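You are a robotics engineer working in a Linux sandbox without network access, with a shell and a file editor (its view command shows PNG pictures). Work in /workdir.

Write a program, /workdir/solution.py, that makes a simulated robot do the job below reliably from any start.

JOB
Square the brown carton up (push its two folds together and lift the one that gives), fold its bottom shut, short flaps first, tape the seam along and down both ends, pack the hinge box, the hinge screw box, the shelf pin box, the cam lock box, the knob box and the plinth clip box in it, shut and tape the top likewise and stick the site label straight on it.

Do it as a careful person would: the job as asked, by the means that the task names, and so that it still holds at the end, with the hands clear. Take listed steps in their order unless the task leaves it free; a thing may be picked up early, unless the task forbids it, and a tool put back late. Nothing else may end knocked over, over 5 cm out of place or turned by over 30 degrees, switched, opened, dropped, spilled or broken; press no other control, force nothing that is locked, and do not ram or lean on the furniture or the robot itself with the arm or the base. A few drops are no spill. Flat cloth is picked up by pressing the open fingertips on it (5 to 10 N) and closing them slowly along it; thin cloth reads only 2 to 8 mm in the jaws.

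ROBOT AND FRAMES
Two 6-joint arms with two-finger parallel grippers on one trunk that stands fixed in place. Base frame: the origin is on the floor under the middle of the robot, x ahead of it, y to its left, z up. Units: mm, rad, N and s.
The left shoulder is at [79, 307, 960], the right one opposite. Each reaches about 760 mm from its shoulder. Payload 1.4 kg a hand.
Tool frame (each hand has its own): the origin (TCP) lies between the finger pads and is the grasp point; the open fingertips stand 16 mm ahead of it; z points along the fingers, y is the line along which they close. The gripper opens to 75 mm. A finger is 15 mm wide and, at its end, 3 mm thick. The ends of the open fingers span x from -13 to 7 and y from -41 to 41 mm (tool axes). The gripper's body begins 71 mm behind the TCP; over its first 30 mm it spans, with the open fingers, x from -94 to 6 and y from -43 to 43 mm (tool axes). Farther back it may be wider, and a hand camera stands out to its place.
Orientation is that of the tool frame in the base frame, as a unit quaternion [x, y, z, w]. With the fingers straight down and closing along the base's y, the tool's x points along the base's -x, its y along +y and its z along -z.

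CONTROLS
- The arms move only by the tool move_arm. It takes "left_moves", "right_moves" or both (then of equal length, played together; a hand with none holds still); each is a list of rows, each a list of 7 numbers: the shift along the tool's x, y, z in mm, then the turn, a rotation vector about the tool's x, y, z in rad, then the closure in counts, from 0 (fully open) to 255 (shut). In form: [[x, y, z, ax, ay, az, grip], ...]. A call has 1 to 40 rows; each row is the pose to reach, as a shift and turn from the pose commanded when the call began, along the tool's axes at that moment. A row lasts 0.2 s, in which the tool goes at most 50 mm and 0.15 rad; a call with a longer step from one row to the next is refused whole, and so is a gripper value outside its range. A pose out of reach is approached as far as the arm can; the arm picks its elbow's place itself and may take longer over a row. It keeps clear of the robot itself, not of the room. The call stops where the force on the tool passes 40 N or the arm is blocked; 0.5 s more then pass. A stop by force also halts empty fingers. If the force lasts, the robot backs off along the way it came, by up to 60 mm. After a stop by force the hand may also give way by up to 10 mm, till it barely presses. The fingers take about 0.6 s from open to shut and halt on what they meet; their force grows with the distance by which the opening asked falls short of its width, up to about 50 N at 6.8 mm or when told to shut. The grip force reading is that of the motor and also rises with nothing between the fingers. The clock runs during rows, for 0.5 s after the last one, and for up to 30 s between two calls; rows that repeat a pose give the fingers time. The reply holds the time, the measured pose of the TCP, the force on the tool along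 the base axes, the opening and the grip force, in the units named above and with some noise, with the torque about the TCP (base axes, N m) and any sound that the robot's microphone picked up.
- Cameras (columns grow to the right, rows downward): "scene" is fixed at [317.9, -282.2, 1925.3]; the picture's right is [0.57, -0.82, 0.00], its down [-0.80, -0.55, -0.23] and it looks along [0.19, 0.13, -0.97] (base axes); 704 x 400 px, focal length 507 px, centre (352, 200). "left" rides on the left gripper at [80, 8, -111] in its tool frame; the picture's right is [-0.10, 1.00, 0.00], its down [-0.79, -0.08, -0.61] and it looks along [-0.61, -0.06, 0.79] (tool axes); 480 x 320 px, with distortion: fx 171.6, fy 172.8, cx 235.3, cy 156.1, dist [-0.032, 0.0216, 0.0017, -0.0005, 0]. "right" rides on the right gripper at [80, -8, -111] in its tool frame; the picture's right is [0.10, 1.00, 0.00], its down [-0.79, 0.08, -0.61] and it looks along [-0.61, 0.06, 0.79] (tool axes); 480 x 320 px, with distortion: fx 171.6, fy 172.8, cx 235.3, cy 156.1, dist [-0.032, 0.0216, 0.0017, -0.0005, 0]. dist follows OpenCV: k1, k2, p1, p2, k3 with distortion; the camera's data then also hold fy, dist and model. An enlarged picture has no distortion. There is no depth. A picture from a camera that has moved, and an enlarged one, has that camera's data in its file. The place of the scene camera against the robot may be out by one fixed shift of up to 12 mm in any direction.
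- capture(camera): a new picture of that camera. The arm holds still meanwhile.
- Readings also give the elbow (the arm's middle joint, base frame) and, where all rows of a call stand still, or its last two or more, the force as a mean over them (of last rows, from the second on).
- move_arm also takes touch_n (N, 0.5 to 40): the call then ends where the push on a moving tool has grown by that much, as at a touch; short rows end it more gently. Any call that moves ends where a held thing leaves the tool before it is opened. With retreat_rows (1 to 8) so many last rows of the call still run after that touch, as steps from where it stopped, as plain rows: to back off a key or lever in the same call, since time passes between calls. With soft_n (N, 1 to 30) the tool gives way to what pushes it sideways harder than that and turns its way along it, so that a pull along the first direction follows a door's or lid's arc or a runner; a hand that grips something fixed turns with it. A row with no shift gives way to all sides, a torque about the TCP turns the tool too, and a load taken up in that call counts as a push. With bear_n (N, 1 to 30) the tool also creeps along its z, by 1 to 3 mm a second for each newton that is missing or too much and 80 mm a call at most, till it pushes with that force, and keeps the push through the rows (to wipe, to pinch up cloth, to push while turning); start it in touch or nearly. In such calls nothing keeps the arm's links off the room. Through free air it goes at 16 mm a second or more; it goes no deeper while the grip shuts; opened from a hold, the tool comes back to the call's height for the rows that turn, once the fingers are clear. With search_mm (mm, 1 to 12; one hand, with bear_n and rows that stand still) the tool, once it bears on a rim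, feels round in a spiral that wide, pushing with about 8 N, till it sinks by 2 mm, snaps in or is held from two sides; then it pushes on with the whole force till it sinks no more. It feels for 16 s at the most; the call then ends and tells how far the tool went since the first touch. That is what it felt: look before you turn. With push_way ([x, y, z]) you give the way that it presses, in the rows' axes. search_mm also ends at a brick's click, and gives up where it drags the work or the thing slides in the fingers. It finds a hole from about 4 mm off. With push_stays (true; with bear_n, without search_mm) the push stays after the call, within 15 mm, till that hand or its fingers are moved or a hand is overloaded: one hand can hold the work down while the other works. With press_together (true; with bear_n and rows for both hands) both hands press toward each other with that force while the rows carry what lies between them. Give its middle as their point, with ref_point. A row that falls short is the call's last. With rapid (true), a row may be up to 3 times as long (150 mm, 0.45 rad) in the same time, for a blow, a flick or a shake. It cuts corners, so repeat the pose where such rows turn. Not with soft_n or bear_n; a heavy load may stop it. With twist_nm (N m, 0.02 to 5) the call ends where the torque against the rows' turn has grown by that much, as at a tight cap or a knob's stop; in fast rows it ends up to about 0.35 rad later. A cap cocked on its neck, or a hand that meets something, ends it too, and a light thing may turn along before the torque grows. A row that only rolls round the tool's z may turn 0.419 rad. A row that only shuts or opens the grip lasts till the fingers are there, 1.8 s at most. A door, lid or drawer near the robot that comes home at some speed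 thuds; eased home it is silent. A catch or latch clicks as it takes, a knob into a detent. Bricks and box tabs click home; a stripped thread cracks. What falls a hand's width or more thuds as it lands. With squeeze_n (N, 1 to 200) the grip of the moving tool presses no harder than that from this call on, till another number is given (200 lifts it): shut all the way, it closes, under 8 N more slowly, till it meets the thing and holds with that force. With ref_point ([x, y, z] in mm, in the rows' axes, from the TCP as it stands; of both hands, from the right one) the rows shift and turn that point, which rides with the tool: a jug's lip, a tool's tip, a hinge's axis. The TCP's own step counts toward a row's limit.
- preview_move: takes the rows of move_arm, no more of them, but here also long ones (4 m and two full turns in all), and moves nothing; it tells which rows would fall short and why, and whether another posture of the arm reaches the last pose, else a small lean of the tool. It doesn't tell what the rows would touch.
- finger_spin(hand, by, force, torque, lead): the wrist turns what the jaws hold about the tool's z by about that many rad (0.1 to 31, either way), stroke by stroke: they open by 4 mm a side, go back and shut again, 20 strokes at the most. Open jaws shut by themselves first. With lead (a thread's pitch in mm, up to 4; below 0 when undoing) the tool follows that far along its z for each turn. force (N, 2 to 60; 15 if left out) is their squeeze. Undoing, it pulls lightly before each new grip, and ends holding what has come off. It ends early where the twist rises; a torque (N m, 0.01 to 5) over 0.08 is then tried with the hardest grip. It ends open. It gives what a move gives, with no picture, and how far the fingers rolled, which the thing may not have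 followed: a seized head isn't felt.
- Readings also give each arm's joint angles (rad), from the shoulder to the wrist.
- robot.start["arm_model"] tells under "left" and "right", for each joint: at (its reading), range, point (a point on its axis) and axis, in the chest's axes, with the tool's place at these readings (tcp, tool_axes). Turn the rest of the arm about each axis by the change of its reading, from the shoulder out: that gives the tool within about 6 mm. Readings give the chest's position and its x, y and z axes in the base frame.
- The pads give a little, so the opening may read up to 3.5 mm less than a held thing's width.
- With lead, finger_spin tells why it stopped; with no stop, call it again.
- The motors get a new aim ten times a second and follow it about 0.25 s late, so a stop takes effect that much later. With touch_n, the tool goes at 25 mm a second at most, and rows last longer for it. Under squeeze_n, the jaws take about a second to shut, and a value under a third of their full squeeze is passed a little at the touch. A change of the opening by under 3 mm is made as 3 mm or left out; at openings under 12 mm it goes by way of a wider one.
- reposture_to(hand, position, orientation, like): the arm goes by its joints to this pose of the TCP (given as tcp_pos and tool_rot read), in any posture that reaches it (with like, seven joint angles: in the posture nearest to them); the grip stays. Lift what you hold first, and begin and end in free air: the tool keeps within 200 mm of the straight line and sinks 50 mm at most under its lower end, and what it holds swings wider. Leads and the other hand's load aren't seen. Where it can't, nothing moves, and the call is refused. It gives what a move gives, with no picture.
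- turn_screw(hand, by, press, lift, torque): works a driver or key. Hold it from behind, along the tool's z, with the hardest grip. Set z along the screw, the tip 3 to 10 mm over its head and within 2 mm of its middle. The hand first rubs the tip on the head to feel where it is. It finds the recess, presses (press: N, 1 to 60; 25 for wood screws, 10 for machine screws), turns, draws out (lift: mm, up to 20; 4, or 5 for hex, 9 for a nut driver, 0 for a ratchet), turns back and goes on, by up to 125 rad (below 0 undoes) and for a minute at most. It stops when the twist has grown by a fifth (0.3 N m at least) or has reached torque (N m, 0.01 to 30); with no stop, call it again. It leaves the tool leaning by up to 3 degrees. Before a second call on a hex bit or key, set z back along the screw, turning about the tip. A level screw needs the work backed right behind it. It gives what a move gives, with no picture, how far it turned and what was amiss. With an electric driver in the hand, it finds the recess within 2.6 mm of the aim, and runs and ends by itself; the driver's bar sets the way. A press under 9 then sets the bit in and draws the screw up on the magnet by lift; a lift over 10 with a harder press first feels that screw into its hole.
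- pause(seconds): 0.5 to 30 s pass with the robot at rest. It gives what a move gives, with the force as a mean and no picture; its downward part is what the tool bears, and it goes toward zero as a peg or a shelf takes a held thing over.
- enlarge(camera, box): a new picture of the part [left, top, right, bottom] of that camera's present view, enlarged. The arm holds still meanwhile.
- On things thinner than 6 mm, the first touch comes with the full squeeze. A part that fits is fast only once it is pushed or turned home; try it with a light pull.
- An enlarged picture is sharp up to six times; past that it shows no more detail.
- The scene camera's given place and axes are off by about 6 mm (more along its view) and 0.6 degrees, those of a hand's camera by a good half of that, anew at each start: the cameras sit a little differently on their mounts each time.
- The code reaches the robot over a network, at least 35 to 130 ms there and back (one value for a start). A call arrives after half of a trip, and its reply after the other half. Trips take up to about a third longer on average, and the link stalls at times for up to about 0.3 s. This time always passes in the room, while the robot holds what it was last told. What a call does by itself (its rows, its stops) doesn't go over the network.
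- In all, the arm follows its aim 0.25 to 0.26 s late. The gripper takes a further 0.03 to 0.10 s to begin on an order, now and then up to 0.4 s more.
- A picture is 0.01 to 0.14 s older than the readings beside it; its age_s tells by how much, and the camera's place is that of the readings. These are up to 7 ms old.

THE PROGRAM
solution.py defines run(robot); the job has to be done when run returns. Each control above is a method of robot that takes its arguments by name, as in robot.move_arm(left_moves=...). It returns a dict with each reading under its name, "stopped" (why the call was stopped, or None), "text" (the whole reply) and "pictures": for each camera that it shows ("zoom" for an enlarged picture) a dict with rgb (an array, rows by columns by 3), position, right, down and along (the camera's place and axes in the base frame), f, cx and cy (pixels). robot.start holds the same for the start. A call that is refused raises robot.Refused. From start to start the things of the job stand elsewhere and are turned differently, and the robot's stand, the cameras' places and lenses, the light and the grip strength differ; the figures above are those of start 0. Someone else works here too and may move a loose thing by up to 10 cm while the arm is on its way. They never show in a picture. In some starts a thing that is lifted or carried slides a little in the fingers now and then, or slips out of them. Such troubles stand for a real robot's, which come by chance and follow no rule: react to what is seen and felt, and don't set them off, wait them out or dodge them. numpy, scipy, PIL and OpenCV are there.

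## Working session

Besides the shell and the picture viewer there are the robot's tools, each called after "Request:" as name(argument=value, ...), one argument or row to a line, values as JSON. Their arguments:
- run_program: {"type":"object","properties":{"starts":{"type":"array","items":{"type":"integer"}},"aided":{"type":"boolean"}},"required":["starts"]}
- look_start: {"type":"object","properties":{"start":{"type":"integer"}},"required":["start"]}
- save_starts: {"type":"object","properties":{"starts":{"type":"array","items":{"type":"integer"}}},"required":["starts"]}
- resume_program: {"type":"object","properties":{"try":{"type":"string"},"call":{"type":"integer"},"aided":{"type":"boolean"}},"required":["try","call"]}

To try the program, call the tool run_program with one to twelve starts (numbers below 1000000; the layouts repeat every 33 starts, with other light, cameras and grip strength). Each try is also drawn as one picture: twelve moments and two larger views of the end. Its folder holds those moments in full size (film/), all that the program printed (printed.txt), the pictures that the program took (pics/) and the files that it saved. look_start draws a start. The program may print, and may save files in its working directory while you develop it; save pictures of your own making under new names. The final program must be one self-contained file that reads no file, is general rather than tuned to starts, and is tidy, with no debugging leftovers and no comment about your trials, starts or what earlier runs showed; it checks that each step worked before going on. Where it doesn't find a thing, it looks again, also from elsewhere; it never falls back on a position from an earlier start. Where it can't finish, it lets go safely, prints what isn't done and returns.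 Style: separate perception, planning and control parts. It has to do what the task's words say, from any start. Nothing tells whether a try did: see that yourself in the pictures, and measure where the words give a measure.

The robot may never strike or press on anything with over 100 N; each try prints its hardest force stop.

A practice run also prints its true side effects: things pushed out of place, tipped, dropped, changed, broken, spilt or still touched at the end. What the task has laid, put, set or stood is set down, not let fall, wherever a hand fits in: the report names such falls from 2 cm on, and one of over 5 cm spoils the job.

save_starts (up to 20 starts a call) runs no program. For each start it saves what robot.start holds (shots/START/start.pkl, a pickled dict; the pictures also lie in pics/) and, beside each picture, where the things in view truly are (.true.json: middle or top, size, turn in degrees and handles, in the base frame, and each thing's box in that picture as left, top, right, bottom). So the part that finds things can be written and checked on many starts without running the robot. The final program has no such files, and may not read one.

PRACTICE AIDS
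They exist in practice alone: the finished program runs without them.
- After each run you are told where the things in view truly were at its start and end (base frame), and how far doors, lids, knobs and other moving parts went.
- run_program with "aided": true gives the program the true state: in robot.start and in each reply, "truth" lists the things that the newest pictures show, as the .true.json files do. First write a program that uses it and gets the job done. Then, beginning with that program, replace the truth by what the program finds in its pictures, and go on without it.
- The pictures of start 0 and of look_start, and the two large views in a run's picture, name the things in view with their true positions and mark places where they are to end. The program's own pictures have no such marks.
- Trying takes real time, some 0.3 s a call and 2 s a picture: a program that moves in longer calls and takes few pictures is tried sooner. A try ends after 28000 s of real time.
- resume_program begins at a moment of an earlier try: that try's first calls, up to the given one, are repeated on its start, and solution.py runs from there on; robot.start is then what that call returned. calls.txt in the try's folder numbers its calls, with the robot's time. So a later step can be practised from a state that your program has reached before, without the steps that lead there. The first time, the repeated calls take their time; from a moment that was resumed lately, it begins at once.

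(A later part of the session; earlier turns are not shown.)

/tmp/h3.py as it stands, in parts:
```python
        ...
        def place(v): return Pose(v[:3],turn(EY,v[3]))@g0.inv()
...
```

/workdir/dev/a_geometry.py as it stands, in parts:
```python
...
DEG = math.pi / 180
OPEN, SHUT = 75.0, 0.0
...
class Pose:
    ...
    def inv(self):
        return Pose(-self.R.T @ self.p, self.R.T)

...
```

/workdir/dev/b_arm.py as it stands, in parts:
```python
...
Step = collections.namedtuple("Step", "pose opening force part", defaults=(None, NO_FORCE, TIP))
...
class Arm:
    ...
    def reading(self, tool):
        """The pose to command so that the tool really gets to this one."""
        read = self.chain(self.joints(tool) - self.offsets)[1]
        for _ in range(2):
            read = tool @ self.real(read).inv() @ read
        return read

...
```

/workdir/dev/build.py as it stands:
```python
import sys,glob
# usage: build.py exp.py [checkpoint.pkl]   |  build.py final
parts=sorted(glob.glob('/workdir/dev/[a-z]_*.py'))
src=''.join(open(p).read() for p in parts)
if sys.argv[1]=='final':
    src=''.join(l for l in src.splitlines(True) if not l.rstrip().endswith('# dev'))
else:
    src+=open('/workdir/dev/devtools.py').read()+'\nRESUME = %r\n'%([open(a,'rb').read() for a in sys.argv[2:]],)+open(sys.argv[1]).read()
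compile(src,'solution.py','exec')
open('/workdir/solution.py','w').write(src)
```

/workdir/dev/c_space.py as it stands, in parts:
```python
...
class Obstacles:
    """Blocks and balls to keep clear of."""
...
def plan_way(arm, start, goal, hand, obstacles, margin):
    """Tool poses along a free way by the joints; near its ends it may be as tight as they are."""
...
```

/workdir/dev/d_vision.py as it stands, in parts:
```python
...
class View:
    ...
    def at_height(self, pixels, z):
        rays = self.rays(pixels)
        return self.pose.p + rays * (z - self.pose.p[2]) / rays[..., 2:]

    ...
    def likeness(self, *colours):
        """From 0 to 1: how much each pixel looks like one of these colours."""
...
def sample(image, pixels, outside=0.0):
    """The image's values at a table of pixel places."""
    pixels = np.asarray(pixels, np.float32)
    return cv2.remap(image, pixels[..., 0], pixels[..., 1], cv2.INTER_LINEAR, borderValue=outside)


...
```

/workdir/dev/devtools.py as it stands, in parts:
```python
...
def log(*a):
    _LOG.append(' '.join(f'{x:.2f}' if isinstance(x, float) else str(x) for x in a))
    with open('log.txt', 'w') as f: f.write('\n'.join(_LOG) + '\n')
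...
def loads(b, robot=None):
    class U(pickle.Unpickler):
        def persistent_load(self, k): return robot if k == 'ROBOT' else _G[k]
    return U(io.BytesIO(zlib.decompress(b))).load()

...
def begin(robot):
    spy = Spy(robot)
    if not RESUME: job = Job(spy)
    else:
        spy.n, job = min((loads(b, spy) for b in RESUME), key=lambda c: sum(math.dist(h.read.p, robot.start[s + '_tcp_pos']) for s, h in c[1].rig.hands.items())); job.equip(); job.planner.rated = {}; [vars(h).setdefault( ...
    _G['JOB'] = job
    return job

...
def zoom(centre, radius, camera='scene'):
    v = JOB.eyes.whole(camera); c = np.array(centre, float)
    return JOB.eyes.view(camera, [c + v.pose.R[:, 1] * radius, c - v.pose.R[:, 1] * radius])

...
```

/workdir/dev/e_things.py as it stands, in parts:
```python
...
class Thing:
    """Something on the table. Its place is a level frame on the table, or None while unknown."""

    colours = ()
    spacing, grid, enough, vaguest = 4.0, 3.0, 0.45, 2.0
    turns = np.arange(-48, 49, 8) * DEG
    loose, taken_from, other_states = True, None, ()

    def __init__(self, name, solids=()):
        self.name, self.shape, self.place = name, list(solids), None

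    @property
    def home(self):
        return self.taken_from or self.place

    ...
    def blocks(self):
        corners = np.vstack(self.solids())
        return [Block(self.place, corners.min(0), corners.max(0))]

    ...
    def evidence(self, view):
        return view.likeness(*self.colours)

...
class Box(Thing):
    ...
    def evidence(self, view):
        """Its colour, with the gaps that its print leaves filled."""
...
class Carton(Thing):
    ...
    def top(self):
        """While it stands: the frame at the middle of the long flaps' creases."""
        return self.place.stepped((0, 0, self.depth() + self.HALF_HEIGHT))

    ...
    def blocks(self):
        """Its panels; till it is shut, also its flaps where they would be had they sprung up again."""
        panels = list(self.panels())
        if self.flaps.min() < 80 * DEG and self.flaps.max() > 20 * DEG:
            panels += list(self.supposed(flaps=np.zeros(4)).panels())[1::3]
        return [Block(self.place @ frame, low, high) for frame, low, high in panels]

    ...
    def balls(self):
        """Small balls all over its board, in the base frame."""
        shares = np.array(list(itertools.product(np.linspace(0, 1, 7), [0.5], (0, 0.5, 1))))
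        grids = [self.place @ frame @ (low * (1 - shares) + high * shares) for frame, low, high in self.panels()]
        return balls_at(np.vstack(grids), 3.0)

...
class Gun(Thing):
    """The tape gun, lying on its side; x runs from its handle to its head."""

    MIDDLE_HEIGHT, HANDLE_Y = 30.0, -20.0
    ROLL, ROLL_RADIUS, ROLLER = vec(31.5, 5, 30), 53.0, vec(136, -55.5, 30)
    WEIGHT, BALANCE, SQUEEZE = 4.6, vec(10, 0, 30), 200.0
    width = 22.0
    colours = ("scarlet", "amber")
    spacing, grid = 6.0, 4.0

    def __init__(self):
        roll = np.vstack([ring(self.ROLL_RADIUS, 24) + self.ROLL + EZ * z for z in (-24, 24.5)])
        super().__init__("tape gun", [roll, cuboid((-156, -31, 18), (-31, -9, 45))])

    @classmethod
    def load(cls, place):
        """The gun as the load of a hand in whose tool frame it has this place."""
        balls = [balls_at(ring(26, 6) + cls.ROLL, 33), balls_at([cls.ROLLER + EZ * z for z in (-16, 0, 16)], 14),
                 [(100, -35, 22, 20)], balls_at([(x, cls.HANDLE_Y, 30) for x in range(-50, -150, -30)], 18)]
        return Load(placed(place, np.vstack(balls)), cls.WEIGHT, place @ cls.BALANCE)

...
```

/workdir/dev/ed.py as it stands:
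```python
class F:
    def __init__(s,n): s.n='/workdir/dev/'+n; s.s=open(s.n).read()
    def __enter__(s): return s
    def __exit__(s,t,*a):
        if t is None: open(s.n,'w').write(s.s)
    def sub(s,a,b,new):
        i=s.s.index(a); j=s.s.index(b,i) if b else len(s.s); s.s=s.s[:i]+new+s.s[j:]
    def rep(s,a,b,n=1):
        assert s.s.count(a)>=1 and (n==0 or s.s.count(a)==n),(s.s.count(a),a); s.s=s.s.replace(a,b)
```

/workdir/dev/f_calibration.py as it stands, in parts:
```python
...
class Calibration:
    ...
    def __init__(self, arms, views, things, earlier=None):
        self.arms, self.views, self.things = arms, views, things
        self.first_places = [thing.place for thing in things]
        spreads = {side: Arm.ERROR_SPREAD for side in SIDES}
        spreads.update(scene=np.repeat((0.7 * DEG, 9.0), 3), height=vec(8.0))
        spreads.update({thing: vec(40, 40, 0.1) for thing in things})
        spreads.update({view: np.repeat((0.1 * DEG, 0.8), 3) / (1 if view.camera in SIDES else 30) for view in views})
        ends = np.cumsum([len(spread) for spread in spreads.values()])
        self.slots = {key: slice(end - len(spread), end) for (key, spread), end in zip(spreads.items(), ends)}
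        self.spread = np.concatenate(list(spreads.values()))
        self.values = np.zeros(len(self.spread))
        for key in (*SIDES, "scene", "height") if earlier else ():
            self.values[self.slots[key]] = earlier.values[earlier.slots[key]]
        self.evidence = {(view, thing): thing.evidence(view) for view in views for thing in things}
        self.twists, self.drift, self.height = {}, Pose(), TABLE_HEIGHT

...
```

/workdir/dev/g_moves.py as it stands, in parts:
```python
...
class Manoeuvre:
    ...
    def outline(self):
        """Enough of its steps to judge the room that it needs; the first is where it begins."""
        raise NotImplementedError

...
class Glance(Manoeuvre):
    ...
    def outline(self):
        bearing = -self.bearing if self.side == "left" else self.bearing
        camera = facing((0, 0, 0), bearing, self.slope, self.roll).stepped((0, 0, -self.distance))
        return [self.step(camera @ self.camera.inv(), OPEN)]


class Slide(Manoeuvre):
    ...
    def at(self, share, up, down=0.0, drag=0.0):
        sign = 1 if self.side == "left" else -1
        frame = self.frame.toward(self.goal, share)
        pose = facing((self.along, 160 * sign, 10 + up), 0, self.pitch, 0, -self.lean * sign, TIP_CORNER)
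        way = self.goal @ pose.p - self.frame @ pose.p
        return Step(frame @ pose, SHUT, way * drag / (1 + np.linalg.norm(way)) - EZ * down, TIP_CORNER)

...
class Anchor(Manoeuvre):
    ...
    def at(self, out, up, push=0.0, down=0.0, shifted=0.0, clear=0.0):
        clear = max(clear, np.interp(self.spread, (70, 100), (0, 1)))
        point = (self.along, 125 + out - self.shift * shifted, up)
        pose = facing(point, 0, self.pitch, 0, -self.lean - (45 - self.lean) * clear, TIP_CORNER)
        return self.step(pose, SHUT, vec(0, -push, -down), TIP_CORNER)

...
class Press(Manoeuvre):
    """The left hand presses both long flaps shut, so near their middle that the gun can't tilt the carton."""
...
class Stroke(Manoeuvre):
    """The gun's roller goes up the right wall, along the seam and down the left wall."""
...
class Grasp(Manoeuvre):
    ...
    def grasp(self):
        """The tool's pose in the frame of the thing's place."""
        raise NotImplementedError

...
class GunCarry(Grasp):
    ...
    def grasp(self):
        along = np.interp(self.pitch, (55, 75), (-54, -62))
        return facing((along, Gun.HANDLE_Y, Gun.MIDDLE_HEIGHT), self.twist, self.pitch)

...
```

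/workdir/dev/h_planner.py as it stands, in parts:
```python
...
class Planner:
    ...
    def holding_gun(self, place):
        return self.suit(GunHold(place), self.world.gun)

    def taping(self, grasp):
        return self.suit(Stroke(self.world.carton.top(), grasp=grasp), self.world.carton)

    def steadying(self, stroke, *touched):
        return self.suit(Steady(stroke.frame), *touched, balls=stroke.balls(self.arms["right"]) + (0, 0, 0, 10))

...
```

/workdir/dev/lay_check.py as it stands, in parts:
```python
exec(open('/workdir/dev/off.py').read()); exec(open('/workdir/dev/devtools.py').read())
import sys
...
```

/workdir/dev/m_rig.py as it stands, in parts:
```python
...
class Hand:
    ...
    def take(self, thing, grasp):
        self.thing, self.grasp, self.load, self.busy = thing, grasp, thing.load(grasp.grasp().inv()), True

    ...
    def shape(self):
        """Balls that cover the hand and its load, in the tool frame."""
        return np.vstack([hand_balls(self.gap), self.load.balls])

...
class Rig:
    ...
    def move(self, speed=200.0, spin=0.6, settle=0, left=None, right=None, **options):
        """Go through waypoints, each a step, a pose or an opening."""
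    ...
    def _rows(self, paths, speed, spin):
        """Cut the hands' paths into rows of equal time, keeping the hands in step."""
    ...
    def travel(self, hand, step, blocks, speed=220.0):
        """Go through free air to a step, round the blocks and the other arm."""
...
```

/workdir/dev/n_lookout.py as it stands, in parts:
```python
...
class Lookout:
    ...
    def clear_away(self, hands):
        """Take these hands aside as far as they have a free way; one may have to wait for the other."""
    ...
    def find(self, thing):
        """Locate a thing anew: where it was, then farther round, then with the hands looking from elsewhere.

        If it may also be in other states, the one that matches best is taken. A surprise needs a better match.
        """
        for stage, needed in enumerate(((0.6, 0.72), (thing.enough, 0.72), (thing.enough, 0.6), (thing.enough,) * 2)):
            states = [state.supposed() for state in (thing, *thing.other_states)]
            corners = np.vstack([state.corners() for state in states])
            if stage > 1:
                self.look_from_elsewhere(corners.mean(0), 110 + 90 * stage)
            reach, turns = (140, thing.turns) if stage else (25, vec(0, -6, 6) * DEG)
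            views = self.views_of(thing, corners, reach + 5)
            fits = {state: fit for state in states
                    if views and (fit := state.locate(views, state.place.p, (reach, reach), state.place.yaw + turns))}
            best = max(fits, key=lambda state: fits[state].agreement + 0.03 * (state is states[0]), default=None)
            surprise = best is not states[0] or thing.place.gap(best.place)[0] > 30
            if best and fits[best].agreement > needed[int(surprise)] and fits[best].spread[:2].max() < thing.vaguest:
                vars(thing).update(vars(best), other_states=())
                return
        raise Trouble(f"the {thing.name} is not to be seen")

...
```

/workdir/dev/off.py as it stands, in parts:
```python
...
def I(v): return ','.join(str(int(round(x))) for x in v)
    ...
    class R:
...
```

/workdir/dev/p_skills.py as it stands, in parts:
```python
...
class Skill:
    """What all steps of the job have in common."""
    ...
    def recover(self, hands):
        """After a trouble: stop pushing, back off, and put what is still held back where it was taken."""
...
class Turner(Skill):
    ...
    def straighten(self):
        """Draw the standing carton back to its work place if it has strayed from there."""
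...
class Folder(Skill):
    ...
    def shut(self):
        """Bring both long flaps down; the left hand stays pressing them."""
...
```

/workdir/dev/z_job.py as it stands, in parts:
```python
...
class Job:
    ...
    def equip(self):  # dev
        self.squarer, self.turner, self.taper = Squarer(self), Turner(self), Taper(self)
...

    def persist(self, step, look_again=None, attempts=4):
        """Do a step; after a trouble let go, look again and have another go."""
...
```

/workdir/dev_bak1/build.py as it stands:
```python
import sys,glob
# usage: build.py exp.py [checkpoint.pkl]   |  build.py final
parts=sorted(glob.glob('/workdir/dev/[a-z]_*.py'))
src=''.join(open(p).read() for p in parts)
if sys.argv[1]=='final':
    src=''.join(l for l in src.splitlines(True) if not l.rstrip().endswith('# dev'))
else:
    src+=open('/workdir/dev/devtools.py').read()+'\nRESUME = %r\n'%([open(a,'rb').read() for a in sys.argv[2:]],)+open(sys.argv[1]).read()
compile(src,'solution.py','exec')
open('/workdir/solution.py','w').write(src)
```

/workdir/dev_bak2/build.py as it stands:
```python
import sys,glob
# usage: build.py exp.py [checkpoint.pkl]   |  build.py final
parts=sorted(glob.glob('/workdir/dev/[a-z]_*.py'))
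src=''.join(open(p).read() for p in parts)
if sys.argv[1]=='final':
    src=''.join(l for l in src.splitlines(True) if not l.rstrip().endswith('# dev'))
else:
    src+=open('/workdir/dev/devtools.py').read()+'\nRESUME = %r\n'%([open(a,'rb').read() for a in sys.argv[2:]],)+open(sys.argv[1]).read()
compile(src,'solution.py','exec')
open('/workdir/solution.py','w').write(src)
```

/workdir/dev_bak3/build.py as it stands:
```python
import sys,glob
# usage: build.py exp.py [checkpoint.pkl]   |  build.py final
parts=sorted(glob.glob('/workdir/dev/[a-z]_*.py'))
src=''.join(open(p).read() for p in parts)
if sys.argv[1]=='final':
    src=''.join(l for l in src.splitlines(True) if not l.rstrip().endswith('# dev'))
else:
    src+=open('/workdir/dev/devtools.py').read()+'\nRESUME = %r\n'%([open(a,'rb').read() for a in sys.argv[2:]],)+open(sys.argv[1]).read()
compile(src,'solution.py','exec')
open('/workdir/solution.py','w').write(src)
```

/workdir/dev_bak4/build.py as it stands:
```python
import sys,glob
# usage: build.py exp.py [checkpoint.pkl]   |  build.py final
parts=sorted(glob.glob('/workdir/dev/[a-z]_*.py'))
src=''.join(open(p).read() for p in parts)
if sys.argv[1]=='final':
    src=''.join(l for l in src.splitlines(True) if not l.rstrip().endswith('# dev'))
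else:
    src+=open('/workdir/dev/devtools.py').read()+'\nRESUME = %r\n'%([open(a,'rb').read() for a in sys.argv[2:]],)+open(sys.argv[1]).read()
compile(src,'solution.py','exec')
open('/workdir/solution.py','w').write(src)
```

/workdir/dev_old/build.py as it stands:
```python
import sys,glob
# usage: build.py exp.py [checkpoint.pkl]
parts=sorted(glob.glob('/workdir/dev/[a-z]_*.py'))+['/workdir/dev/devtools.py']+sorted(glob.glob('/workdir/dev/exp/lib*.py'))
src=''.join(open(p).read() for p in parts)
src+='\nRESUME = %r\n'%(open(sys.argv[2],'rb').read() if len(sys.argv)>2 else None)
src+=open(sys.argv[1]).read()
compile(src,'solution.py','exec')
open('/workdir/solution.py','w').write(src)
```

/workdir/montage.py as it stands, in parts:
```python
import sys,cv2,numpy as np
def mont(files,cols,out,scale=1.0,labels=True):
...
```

View /tmp/m.png

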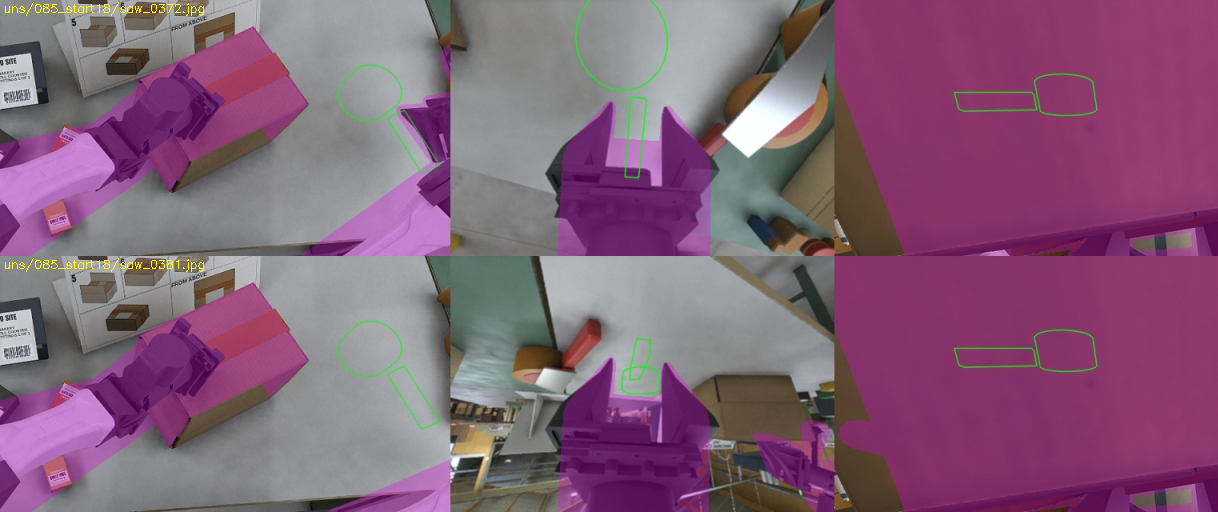

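```bash
cd /workdir; ls runs/085_start18/ | grep -i "peek_03[5-9]\|cp_\|film" | tr '\n' ' '; sed -n '/^class Steady/,/^class LayDown/p' dev/g_moves.py; cat > /tmp/t.py <<'E'
exec(open('/workdir/dev/off.py').read())
t,V=loads(open('/workdir/runs/085_start18/saw_0381.pkl','rb').read()); t2,V2=loads(open('/workdir/runs/085_start18/saw_0377.pkl','rb').read())
cv2.imwrite('/tmp/m.png',np.hstack([cv2.resize(v.rgb[...,::-1],None,fx=1.4,fy=1.4) for v in (V[1],V2[1])]))
v=V[1]
for name in ('scarlet','amber'):
    m=(v.likeness(name)>0.5).astype(np.uint8); n,l,s,c=cv2.connectedComponentsWithStats(m); k=1+np.argmax(s[1:,4]); print(name,I(v.at_height(c[k],770)))
for run,cp in (('091_start43','08'),('091_start43','17'),('091_start35','08')):
    n,job=loads(open(f'/workdir/runs/{run}/cp_{cp}.pkl','rb').read()); job.equip(); rig=job.rig; w=job.world; c=w.carton; c.flaps=np.full(4,math.pi/2); P=job.planner
    hold=P.holding_gun(w.gun.place); w.gun.loose=False; h=rig.right; h.take(w.gun,hold); h.gap=22; h.opening=0
    stroke=P.taping(hold.grasp()); steady=P.steadying(stroke,c)
    def put(h,s): h.aim=s.pose; h.read=h.told=h.arm.reading(s.pose)
    def show(speed,**k):
        rows=rig._rows({h:[(h.aim,0)]+[(s.pose,0) for s in k['right']]},speed,0.6)[h]
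        for p,_ in [(h.aim,0)]+rows[::2]:
            g=p@hold.grasp().inv(); print('   ',I(g@Gun.BALANCE-(0,0,770)),f'{g.yaw/DEG:.0f}/{math.acos(min(1,g.R[2,2]))/DEG:.0f}',end='')
        print()
    rig.move=show; rig.get_in_step=lambda h:None
    print(run,cp,'carton',I(c.place.p),'gun',I(w.gun.place.p),round(w.gun.place.yaw/DEG))
    put(h,hold.at(70,0)); put(rig.left,Press(c.top()).outline()[-1]); rig.travel(h,stroke.outline()[0],w.blocks())
    put(h,stroke.at(*Stroke.LEAVING[-1])); put(rig.left,steady.at(60)); rig.travel(h,hold.at(70,0),w.blocks())
E
OMP_NUM_THREADS=1 python3 /tmp/t.py
```

```text
cp_01.pkl cp_02.pkl cp_03.pkl cp_04.pkl cp_05.pkl cp_06.pkl cp_07.pkl cp_08.pkl film.png peek_0355.jpg peek_0364.jpg peek_0382.jpg peek_0399.jpg class Steady(Manoeuvre):
    """Astride the far edge of the shut flaps, the open left hand holds the carton still."""

    side, choices = "left", dict(heading=(-112, -105, -118, -98), pitch=(8, 13, 20, 27))
    CORNER = vec(7, -OPEN / 2, 16)

    def at(self, up, force=0.0):
        pose = facing((64 + min(up, 11), 93, up + 2), self.heading, self.pitch, -60, part=self.CORNER)
        return self.step(pose, OPEN, -EZ * force, self.CORNER)

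    def entry(self):
        press = Press(self.frame)
        return [press.at(0, 5), press.at(25), self.step(facing((60, 100, 52), -85, 15, part=TIP_CORNER), OPEN),
                self.at(60), self.at(10), self.at(0), self.at(0, 18)]

    def outline(self):
        return [self.at(0, 18)]

    def reaches(self):
        return [self.at(60)]


class Stroke(Manoeuvre):
    """The gun's roller goes up the right wall, along the seam and down the left wall."""

    WALL_PUSH, TOP_PUSH = 5.3, 7.0
    # Rows of the roller's y and z, and the slope at which the handle rises ahead of it.
    RISING = ((-132, -45, 82), (-132, -45, 82), (-132, -33, 82), (-132, -20, 82), (-132, -8, 82))
    FIRST_CORNER = ((-136, 0, 82), (-134, 22, 80), (-110, 22, 76))
    FIRST_HALF = ((-110, 12, 76), (-108, 12, 76), (-85, 12, 74), (-55, 12, 72), (-22, 12, 71))
    SECOND_HALF = ((-22, 12, 71), (4, 12, 70), (30, 12, 63), (58, 12, 54), (82, 12, 46), (100, 12, 42), (112, 12, 42))
    LAST_CORNER = ((119, 22, 42), (146, 17, 42), (146, -12, 42))
    SINKING = ((133, -12, 42), (133, -14, 42), (133, -25, 42), (133, -35, 41), (133, -44, 40))
    CUTTING = ((145, -50, 58), (158, -60, 58))
    LEAVING = ((160, -30, 50), (160, 50, 50), (0, 70, 70))

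    def load(self):
        return Gun.load(self.grasp.inv())

    def at(self, y, z, slope, force=NO_FORCE, trim=NO_FORCE):
        gun = Pose.aimed(trim + (0, y, z), -EX, (0, -cos(slope), -sin(slope))).stepped(-Gun.ROLLER)
        return self.step(gun @ self.grasp, SHUT, force, self.grasp.inv() @ Gun.ROLLER)

    def roller(self, tool):
        return self.frame.inv() @ tool @ self.grasp.inv() @ Gun.ROLLER

    def outline(self):
        rows = self.FIRST_CORNER[1], *self.SECOND_HALF[1::2], self.LAST_CORNER[1], self.CUTTING[-1]
        return [self.at(-170, -45, 82), self.at(*self.RISING[0], EY * self.WALL_PUSH),
                self.at(*self.SINKING[-1], -EY * self.WALL_PUSH), *(self.at(*row) for row in rows)]


class LayDown(Manoeuvre):
scarlet 365,-802,770
amber -20,-1135,770
091_start43 08 carton 449,-312,741 gun 411,-612,741 35
    419,-606,71 35/0    415,-611,114 35/0    419,-600,152 43/6    427,-584,171 54/14    433,-571,187 65/23    437,-559,202 75/31    442,-549,216 84/39    447,-542,228 92/46    453,-536,241 100/54    461,-532,254 106/61    471,-529,270 113/68    482,-526,288 119/74    495,-522,308 126/79    508,-516,333 137/84    521,-508,361 -104/88    534,-508,331 -68/90    528,-504,246 -68/90
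    452,-320,365 -68/90    429,-332,400 -68/90    381,-345,444 -71/89    390,-360,418 -110/85    396,-374,393 171/80    400,-388,370 142/75    405,-401,350 129/69    409,-415,330 119/63    414,-431,312 111/56    418,-448,294 103/50    423,-467,276 94/43    426,-488,257 85/35    429,-511,236 76/28    429,-537,213 65/21    426,-564,187 55/13    419,-591,159 44/6    415,-611,114 35/0
091_start43 17 carton 458,-319,741 gun 410,-614,741 36
    418,-608,71 36/0    423,-600,81 41/4    432,-586,100 52/12    438,-572,116 62/20    443,-561,130 73/28    447,-552,142 82/36    452,-544,153 90/44    458,-539,164 98/51    466,-535,176 105/58    475,-533,188 111/65    486,-530,203 117/71    499,-528,221 123/77    513,-524,242 131/82    527,-518,266 159/87    540,-510,289 -67/90    545,-514,205 -67/90
    462,-327,282 -67/90    463,-337,273 -79/88    462,-355,255 -137/83    460,-371,240 162/78    457,-387,227 140/72    454,-402,217 128/66    452,-418,209 118/59    450,-434,202 110/53    449,-452,195 101/46    448,-471,189 92/39    447,-493,182 82/32    445,-517,173 72/25    440,-543,163 62/17    433,-571,151 51/10    422,-599,136 39/2    418,-608,71 36/0
091_start35 08 carton 449,-291,742 gun 480,-606,742 34
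    489,-600,72 34/0    487,-593,92 40/4    479,-578,129 51/12    469,-565,161 62/21    456,-554,189 73/29    443,-546,213 83/37    431,-539,233 91/45    420,-536,251 99/52    411,-534,268 105/60    405,-533,285 111/67    401,-533,303 116/73    399,-533,322 121/79    400,-533,344 128/84    401,-530,369 171/88    417,-528,375 -72/90    475,-521,311 -77/89    523,-485,246 -69/90
    453,-300,366 -69/90    436,-313,404 -70/90    383,-332,471 -70/90    335,-337,501 -74/89    357,-348,472 -119/85    376,-360,445 161/80    394,-372,418 137/74    411,-385,392 125/68    428,-399,366 117/62    443,-416,339 108/55    458,-434,312 100/49    472,-455,282 92/41    483,-479,251 83/34    492,-504,217 73/27    497,-531,180 62/19    498,-559,139 51/11    493,-587,95 40/4
```

View /tmp/m.png

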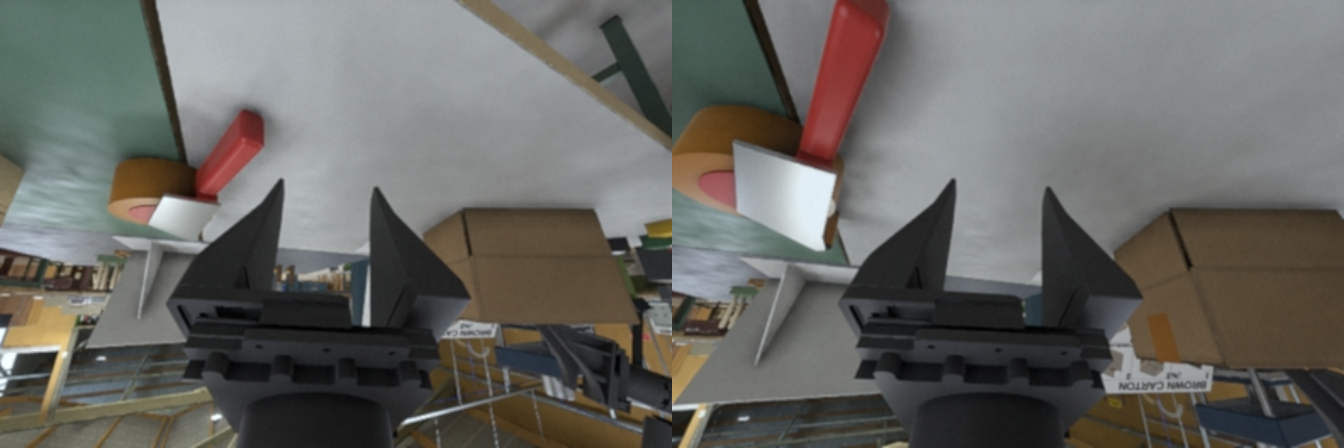

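```bash
cd /workdir/dev; sed -n '/^class Carton/,/^class Gun(/p' e_things.py; sed -n '/^class World/,$p' e_things.py; sed -n 60,94p f_calibration.py | grep -n evidence
```

```text
class Carton(Thing):
    """The carton. In its own frame y runs along the seam and z toward the end being worked on.

    While it lies, that end faces the robot. Its spread is the angle between its walls, and its
    flaps are the angles of the left, right, near and far flap of that end.
    """

    HALF_LENGTH, HALF_WIDTH, HALF_HEIGHT, FLAP = 122.0, 87.0, 51.0, 85.0
    LEFT, RIGHT, NEAR, FAR = range(4)
    STILL_FLAT = 10 * DEG
    contents = ()
    colours = ("brown",)
    spacing, grid = 8.0, 5.0

    def __init__(self):
        super().__init__("carton")
        self.lying, self.taped, self.other_end_shut = True, False, False
        self.spread, self.flaps = 2 * DEG, np.zeros(4)
        self.doubt = np.full(5, 0.01)

    def depth(self):
        """From the middle of its walls to its other end."""
        return self.HALF_HEIGHT + (2 if self.other_end_shut else self.FLAP)

    def middle(self):
        """Its own frame, in that of its place."""
        if self.lying:
            return Pose((0, 0, 4 + 85 * math.sin(self.spread)), turn(EY, -math.pi / 2))
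        return Pose((0, 0, self.depth()))

    def base(self):
        """While it lies: the frame under the middle of the wall that rests on the table."""
        return self.place.stepped((0, 85 * math.cos(self.spread), 0))

    def opened(self, spread, shift):
        """While it lies: how it would be with another spread, and shifted to the right."""
        return self.supposed(spread=spread, place=self.base().stepped((0, -shift - 85 * math.cos(spread), 0)))

    def laid_down(self, edge):
        """How it would lie with its shut end away from the robot and the end of its lowest flap at this frame."""
        return self.supposed(lying=True, taped=False, other_end_shut=True, spread=math.pi - self.spread,
                             flaps=np.zeros(4), place=edge.stepped((self.FLAP + self.HALF_HEIGHT, 0, 0)))

    def standing(self, place, other_end_shut):
        return self.supposed(lying=False, spread=math.pi / 2, place=place, other_end_shut=other_end_shut)

    def top(self):
        """While it stands: the frame at the middle of the long flaps' creases."""
        return self.place.stepped((0, 0, self.depth() + self.HALF_HEIGHT))

    def crease(self, flap):
        """While it stands: the frame at the middle of a flap's crease, turned like its wall."""
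        across, along = self.spans()
        x, y, _ = (along, -along, -across, across)[flap]
        short = flap in (self.LEFT, self.RIGHT)
        return self.top() @ Pose.flat(x, y, -4 * short, (self.spread - math.pi / 2) * short)

    def spans(self):
        """From its middle to the far wall and to the left wall."""
        sine = math.sin(self.spread)
        return vec(2 + 84 * sine, -85 * math.cos(self.spread), 0), EY * (120 + sine)

    def panels(self):
        """Each wall with its two flaps: their frames in that of its place, and two corners of each."""
        across, along = self.spans()
        for centre, half, height, flap in zip((along, -along, -across, across), (across, -across, along, -along),
                                              (47, 47, 51, 51), self.flaps):
            wall, width = self.middle() @ Pose.aimed(centre, EZ, half), np.linalg.norm(half)
            leaf = (3 - width, -2, 0), (width - 3, 2, self.FLAP)
            yield wall, (-width, -2, -height), (width, 2, height)
            yield wall @ Pose((0, 0, height), turn(EX, flap)), *leaf
            yield wall @ Pose((0, 0, -height), turn(EX, math.pi / (1 + self.other_end_shut))), *leaf

    def solids(self):
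        return [frame @ cuboid(low, high) for frame, low, high in self.panels()]

    def blocks(self):
        """Its panels; till it is shut, also its flaps where they would be had they sprung up again."""
        panels = list(self.panels())
        if self.flaps.min() < 80 * DEG and self.flaps.max() > 20 * DEG:
            panels += list(self.supposed(flaps=np.zeros(4)).panels())[1::3]
        return [Block(self.place @ frame, low, high) for frame, low, high in panels]

    def surrounds(self, point):
        return np.all(np.abs(self.place.inv() @ point)[:2] < (self.HALF_WIDTH, self.HALF_LENGTH))

    def screens(self, eye, point):
        """The corners of each panel that may hide a point from an eye."""
        frames = [(self.place @ frame, cuboid(low, high)) for frame, low, high in self.panels()]
        return [frame @ corners for frame, corners in frames if np.prod((frame.inv() @ [eye, point])[:, 1]) < 0]

    def looks_sprung(self, flap, views):
        """From 0 to 1: how brown it is beyond the shut carton's outline, where this flap would show if it stood up."""
        frame, low, high = list(self.supposed(flaps=np.full(4, 52 * DEG)).panels())[3 * flap + 1]
        shown = [np.zeros(150)]
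        for view in views:
            beyond = np.zeros_like(view.hidden)
            fill_hull(beyond, view.project(self.place @ frame @ cuboid(low, high)))
            fill_hull(beyond, view.project(self.supposed(flaps=np.full(4, 78 * DEG)).corners()), 0.0)
            shown.append(self.evidence(view)[beyond > view.hidden])
        return np.concatenate(shown).mean()

    def balls(self):
        """Small balls all over its board, in the base frame."""
        shares = np.array(list(itertools.product(np.linspace(0, 1, 7), [0.5], (0, 0.5, 1))))
        grids = [self.place @ frame @ (low * (1 - shares) + high * shares) for frame, low, high in self.panels()]
        return balls_at(np.vstack(grids), 3.0)

    def fit(self, sights, frame):
        def solids_of(values):
            place = Pose.flat(*values[:2], frame.p[2], values[2])
            return [place @ solid for solid in self.supposed(spread=values[3], flaps=values[4:]).solids()]
        return fit_shape(sights, solids_of, (*frame.p[:2], frame.yaw, self.spread, *self.flaps),
                         (30, 30, 0.3, *self.doubt), (20, 12, 6, 3), self.spacing)

    def adopt(self, values, height):
        super().adopt(values, height)
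        self.spread, self.flaps = values[3], values[4:]


class Gun(Thing):
class World:
    """What is known of the table and the things on it."""

    STAND = (Block(Pose(), (-70, -410, 800), (170, 410, 892)), Block(Pose(), (-70, -35, 800), (0, 35, 1800)),
             Block(Pose(), (5, 245, 870), (115, 355, 990)), Block(Pose(), (5, -355, 870), (115, -245, 990)))

    def __init__(self):
        self.height, self.edge, self.leftmost = TABLE_HEIGHT, 170.0, 0.0
        self.carton, self.gun, self.label, self.card = Carton(), Gun(), Label(), Card()
        self.boxes = [(DarkBox if "black" in kind else Box)(*kind) for kind in Box.KINDS]
        self.surveyed = False

    def things(self):
        things = (self.carton, self.gun, self.label, self.card, *self.boxes)
        return [thing for thing in things if thing.place and thing.loose]

    def loose_boxes(self):
        return [box for box in self.boxes if box.loose]

    def blocks(self, *without):
        """Everything that the arms have to keep clear of; before the survey, all that might be there."""
        table, names = Pose((0, 0, self.height)), [thing.name for thing in without]
        blocks = [Block(table, (170, -1100, -60), (1100, 700, 0 if self.surveyed else 95)), *self.STAND]
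        if self.label.place:
            blocks += [Block(self.label.home, *Label.FEEDER)]
        if not self.card.place:
            blocks += [Block(table, (580, -600, 0), (1000, 150, 280))]
        return blocks + [block for thing in self.things() if thing.name not in names for block in thing.blocks()]
5:            score, found = search_shape([(view, self.evidence[view, thing])], thing.solids(), thing.place.p,
13:        marks = Marks(view, self.evidence[view, thing], [thing.place @ solid for solid in solids], reach, thing.spacing)
```

```bash
cd /workdir/dev; cat > /tmp/e.py <<'E'
exec(open('/workdir/dev/ed.py').read())
with F('f_calibration.py') as f:
    f.rep("{(view, thing): thing.evidence(view) for view in views for thing in things}","{(view, thing): np.float16(thing.evidence(view)) for view in views for thing in things}")
with F('d_vision.py') as f:
    f.rep("cv2.remap(image, pixels[..., 0], pixels[..., 1], cv2.INTER_LINEAR, borderValue=outside)","cv2.remap(image, pixels[..., 0], pixels[..., 1], cv2.INTER_LINEAR, borderValue=outside)")
    f.rep("    pixels = np.asarray(pixels, np.float32)\n    return cv2.remap","    image, pixels = np.asarray(image, np.float32), np.asarray(pixels, np.float32)\n    return cv2.remap")
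with F('e_things.py') as f:
    f.rep("    turns = np.arange(-48, 49, 8) * DEG\n    loose","    strays, turns = 140, np.arange(-48, 49, 8) * DEG\n    loose")
    f.rep('''    spacing, grid = 6.0, 4.0

    def __init__(self):
        roll''','''    spacing, grid = 6.0, 4.0
    strays, turns = 280, np.arange(-180, 180, 9) * DEG

    def __init__(self):
        roll''')
with F('n_lookout.py') as f:
    f.rep("(140, thing.turns) if stage","(thing.strays, thing.turns) if stage")
E
python3 /tmp/e.py; cat > exp/b.py <<'E'
SEED=1
def run(robot):
    job=begin(robot); rig=job.rig; T=job.taper; w=job.world; rng=np.random.default_rng(SEED); h=rig.right
    job.turner.straighten(); job.folder.shut()
    for k in range(6):
        try:
            hold=job.persist(T.take_gun, functools.partial(job.eyes.find, w.gun))
        except Trouble as e:
            log('GAVE UP',e); break
        stroke=job.planner.taping(hold.grasp())
        back=rng.random()<0.5
        if back: rig.travel(h,stroke.at(-150,70,75),w.blocks()); goal=hold.at(70,SHUT)
        else: rig.travel(h,hold.at(70,SHUT),w.blocks()); goal=stroke.outline()[0]
        way=plan_way(h.arm,h.at,goal.pose,h.shape(),Obstacles(w.blocks(),rig.left.balls()),25.)
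        f=rng.uniform(0.2,0.8); i=int(len(way)*f)
        try: rig.move(220,right=[Step(p,SHUT) for p in way[:i]]+[Step(p,25.) for p in way[i:i+8]])
        except Trouble as e: pass
        g=h.at@hold.grasp().inv(); log('DROP',back,round(f,2),I(g@Gun.BALANCE-(0,0,770)),round(g.yaw/DEG),round(math.acos(g.R[2,2])/DEG))
        h.gap=0; Skill(job).recover([h])
        v=zoom((450,-560,760),330); cv2.imwrite(f'drop_{k}.jpg',v.rgb[...,::-1])
        try: job.eyes.find(w.gun)
        except Trouble as e:
            log('GAVE UP',e); break
    job.eyes.clear_away([h]); v=zoom((450,-560,760),330); cv2.imwrite(f'drop_9.jpg',v.rgb[...,::-1])
E
grep "checkpoint 08\|checkpoint 17" ../runs/091_start43/log.txt; python3 build.py exp/b.py ../runs/091_start43/cp_08.pkl
```

```text
== checkpoint 08 call 166 t329 -> seal
== checkpoint 17 call 458 t828 -> seal
```

Request:
resume_program(
  try="091_start43",
  call=166,
)

```text
start 43: the program ran to its end; ended at 411 s after 59 calls; force stops 0; side effects: site carton back bottom is still touched; site carton front bottom is still touched; picture: runs/092_start43/film.png
truly, at the start (base frame, mm): brown carton middle [495.0, -270.0, 742.0], turned -90.0 degrees; hinge box middle [407.0, 81.0, 758.0], turned -171.0 degrees; brown carton inside top [450.0, -270.0, 828.0], turned -90.0 degrees; hinge screw box middle [382.0, -9.0, 756.0], turned -92.0 degrees; shelf pin box middle [344.0, -81.0, 754.0], turned -53.0 degrees; cam lock box middle [517.0, 96.0, 757.0], turned -120.0 degrees; knob box middle [492.0, -9.0, 759.0], turned -92.0 degrees; plinth clip box middle [492.0, -88.0, 757.0], turned -89.0 degrees; site label middle [615.0, -25.0, 815.0], turned -90.0 degrees; brown carton left bottom flap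 middle [405.0, -235.0, 749.0], turned to 0.0 degrees (shut 90.0, open 0.0); brown carton front bottom flap middle [401.0, -270.0, 742.0], turned to 0.0 degrees (shut 90.0, open 0.0); brown carton left wall middle [495.0, -235.0, 749.0], turned to 2.0 degrees (shut 90.0, open 0.0); brown carton back bottom flap middle [401.0, -440.0, 752.0], turned to 0.0 degrees (shut 90.0, open 0.0); brown carton back wall middle [495.0, -440.0, 752.0], turned to 178.0 degrees (shut 90.0, open 0.0); brown carton left top flap middle [585.0, -235.0, 749.0], turned to 0.0 degrees (shut 90.0, open 0.0); brown carton front top flap middle [589.0, -270.0, 742.0], turned to 0.0 degrees (shut 90.0, open 0.0)
truly, at the end (base frame, mm): brown carton middle [374.0, -329.0, 876.0], turned -65.0 degrees; hinge box middle [407.0, 81.0, 758.0], turned -171.0 degrees; brown carton inside top [453.0, -293.0, 921.0], turned -65.0 degrees; hinge screw box middle [382.0, -9.0, 756.0], turned -92.0 degrees; shelf pin box middle [344.0, -81.0, 754.0], turned -53.0 degrees; cam lock box middle [517.0, 96.0, 757.0], turned -120.0 degrees; knob box middle [492.0, -9.0, 759.0], turned -92.0 degrees; plinth clip box middle [492.0, -88.0, 757.0], turned -89.0 degrees; site label middle [615.0, -25.0, 815.0], turned -90.0 degrees; brown carton left bottom flap middle [420.0, -225.0, 923.0], turned to 90.1 degrees (shut 90.0, open 0.0); brown carton front bottom flap middle [413.0, -311.0, 927.0], turned to 90.3 degrees (shut 90.0, open 0.0); brown carton back bottom flap middle [495.0, -281.0, 927.0], turned to 90.3 degrees (shut 90.0, open 0.0); brown carton left wall middle [403.0, -185.0, 876.0], turned to 87.7 degrees (shut 90.0, open 0.0); brown carton back wall middle [534.0, -263.0, 876.0], turned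 to 92.3 degrees (shut 90.0, open 0.0); brown carton right bottom flap middle [488.0, -367.0, 923.0], turned to 90.7 degrees (shut 90.0, open 0.0); brown carton left top flap middle [403.0, -185.0, 787.0], turned to 0.0 degrees (shut 90.0, open 0.0)
truly, parts that move: brown carton left bottom flap turns from 90 (shut) to 0 (open) degrees: 0 at the start, 0 to 162.9 on the way, 90.1 at the end; brown carton front bottom flap turns from 90 (shut) to 0 (open) degrees: 0 at the start, -1.5 to 90.3 on the way, 90.3 at the end; brown carton left wall turns from 90 (shut) to 0 (open) degrees: 2 at the start, 2 to 135 on the way, 87.7 at the end; brown carton back bottom flap turns from 90 (shut) to 0 (open) degrees: 0 at the start, -2.2 to 90.3 on the way, 90.3 at the end; brown carton back wall turns from 90 (shut) to 0 (open) degrees: 178 at the start, 45 to 178 on the way, 92.3 at the end; brown carton left top flap turns from 90 (shut) to 0 (open) degrees: 0 at the start, 0 to 0 on the way, 0 at the end; brown carton front top flap turns from 90 (shut) to 0 (open) degrees: 0 at the start, 0 to 1.4 on the way, 0.4 at the end; brown carton back top flap turns from 90 (shut) to 0 (open) degrees: 0 at the start, -0.1 to 1.7 on the way, 1.7 at the end
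```

```bash
cd /workdir; R=$(ls -d runs/092*); grep "DROP\|GAVE\|TROUBLE\|saw tape\|plan Gun\|thud" $R/log.txt | cut -c1-130; python3 montage.py /tmp/m.png 3 0.6 $R/drop_*.jpg
```

```text
plan GunHold(105) 1.00
[197]  saw tape gun by srl [0.41, 0.86] at 411,-613/35 moved 0,-1/-0.0
   !! 207 heard: thud
DROP False 0.77 548,-505,306 -50 94
[212]  saw tape gun by sl [-0.14, 0.0, np.float64(30.0)] at 574,-490/-50 moved 0,0/0.0
[214]  saw tape gun by sl [0.06, 0.19, np.float64(26.9)] at 587,-756/110 moved 13,-265/159.4
[218]  saw tape gun by srl [0.07, 0.16, np.float64(5.3)] at 455,-794/176 moved -118,-304/225.6
[222]  saw tape gun by srl [0.2, 0.09, np.float64(7.6)] at 571,-780/-93 moved -3,-290/-42.8
GAVE UP the tape gun is not to be seen
```

View /tmp/m.png

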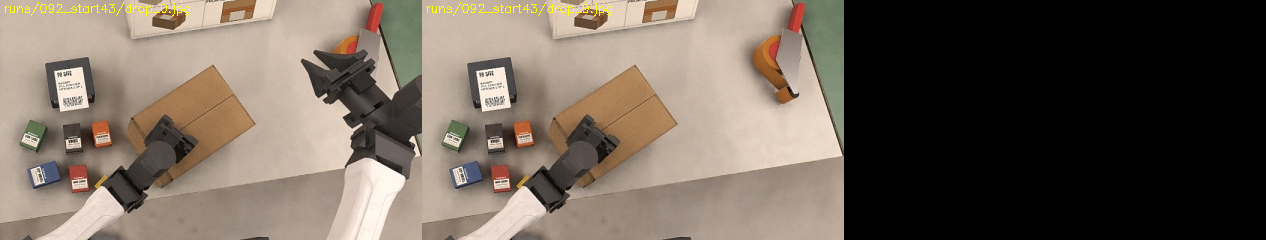

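```bash
cd /workdir/dev; sed -i 's/f=rng.uniform(0.2,0.8); /f=rng.uniform(0.45,0.7) if back else rng.uniform(0.05,0.3); /; s/^SEED=1/SEED=2/; s/range(6)/range(9)/' exp/b.py; python3 build.py exp/b.py ../runs/091_start43/cp_08.pkl
```

```text
(no output)
```

Request:
resume_program(
  try="091_start43",
  call=166,
)

```text
start 43: the program ran to its end; ended at 406 s after 61 calls; force stops 0; side effects: site carton back bottom is still touched; site carton front bottom is still touched; picture: runs/093_start43/film.png
truly, at the start (base frame, mm): brown carton middle [495.0, -270.0, 742.0], turned -90.0 degrees; hinge box middle [407.0, 81.0, 758.0], turned -171.0 degrees; brown carton inside top [450.0, -270.0, 828.0], turned -90.0 degrees; hinge screw box middle [382.0, -9.0, 756.0], turned -92.0 degrees; shelf pin box middle [344.0, -81.0, 754.0], turned -53.0 degrees; cam lock box middle [517.0, 96.0, 757.0], turned -120.0 degrees; knob box middle [492.0, -9.0, 759.0], turned -92.0 degrees; plinth clip box middle [492.0, -88.0, 757.0], turned -89.0 degrees; site label middle [615.0, -25.0, 815.0], turned -90.0 degrees; brown carton left bottom flap middle [405.0, -235.0, 749.0], turned to 0.0 degrees (shut 90.0, open 0.0); brown carton front bottom flap middle [401.0, -270.0, 742.0], turned to 0.0 degrees (shut 90.0, open 0.0); brown carton left wall middle [495.0, -235.0, 749.0], turned to 2.0 degrees (shut 90.0, open 0.0); brown carton back bottom flap middle [401.0, -440.0, 752.0], turned to 0.0 degrees (shut 90.0, open 0.0); brown carton back wall middle [495.0, -440.0, 752.0], turned to 178.0 degrees (shut 90.0, open 0.0); brown carton left top flap middle [585.0, -235.0, 749.0], turned to 0.0 degrees (shut 90.0, open 0.0); brown carton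 front top flap middle [589.0, -270.0, 742.0], turned to 0.0 degrees (shut 90.0, open 0.0)
truly, at the end (base frame, mm): brown carton middle [374.0, -326.0, 876.0], turned -66.0 degrees; hinge box middle [407.0, 81.0, 758.0], turned -171.0 degrees; brown carton inside top [453.0, -291.0, 921.0], turned -66.0 degrees; hinge screw box middle [382.0, -9.0, 756.0], turned -92.0 degrees; shelf pin box middle [344.0, -81.0, 754.0], turned -53.0 degrees; cam lock box middle [517.0, 96.0, 757.0], turned -120.0 degrees; knob box middle [492.0, -9.0, 759.0], turned -92.0 degrees; plinth clip box middle [492.0, -88.0, 757.0], turned -89.0 degrees; site label middle [615.0, -25.0, 815.0], turned -90.0 degrees; brown carton left bottom flap middle [421.0, -222.0, 923.0], turned to 90.3 degrees (shut 90.0, open 0.0); brown carton front bottom flap middle [413.0, -308.0, 927.0], turned to 90.3 degrees (shut 90.0, open 0.0); brown carton back bottom flap middle [495.0, -279.0, 927.0], turned to 90.3 degrees (shut 90.0, open 0.0); brown carton left wall middle [405.0, -182.0, 876.0], turned to 87.8 degrees (shut 90.0, open 0.0); brown carton back wall middle [535.0, -262.0, 876.0], turned to 92.2 degrees (shut 90.0, open 0.0); brown carton right bottom flap middle [488.0, -365.0, 923.0], turned to 90.8 degrees (shut 90.0, open 0.0); brown carton left top flap middle [405.0, -182.0, 787.0], turned to 0.1 degrees (shut 90.0, open 0.0)
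truly, parts that move: brown carton left bottom flap turns from 90 (shut) to 0 (open) degrees: 0 at the start, 0 to 90.3 on the way, 90.3 at the end; brown carton front bottom flap turns from 90 (shut) to 0 (open) degrees: 0 at the start, -1.4 to 90.3 on the way, 90.3 at the end; brown carton left wall turns from 90 (shut) to 0 (open) degrees: 2 at the start, 2 to 88.1 on the way, 87.8 at the end; brown carton back bottom flap turns from 90 (shut) to 0 (open) degrees: 0 at the start, 0 to 90.3 on the way, 90.3 at the end; brown carton back wall turns from 90 (shut) to 0 (open) degrees: 178 at the start, 91.9 to 178 on the way, 92.2 at the end; brown carton left top flap turns from 90 (shut) to 0 (open) degrees: 0 at the start, 0 to 0.1 on the way, 0.1 at the end; brown carton front top flap turns from 90 (shut) to 0 (open) degrees: 0 at the start, 0 to 0 on the way, 0 at the end; brown carton right bottom flap turns from 90 (shut) to 0 (open) degrees: 90.8 at the start, 90.7 to 90.8 on the way, 90.8 at the end
```

```bash
cd /workdir; R=$(ls -d runs/093*); grep "DROP\|GAVE\|TROUBLE\|saw tape\|plan Gun\|thud" $R/log.txt | cut -c1-130; python3 montage.py /tmp/m.png 3 0.6 $R/drop_*.jpg
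```

```text
plan GunHold(105) 1.00
[197]  saw tape gun by srl [0.42, 0.83] at 411,-612/35 moved 0,0/0.1
DROP True 0.52 450,-548,222 69 29
[212]  saw tape gun by srl [0.1, 0.17, np.float64(3.3)] at 456,-609/92 moved -3,-47/22.8
[215]  saw tape gun by srl [0.14, 0.23] at 478,-592/144 moved 18,-30/74.8
[220]  saw tape gun by srl [0.11, 0.24] at 474,-593/137 moved 14,-30/67.7
[224]  saw tape gun by srl [0.11, 0.13, np.float64(7.8)] at 500,-502/-162 moved 40,61/-231.3
GAVE UP the tape gun is not to be seen
```

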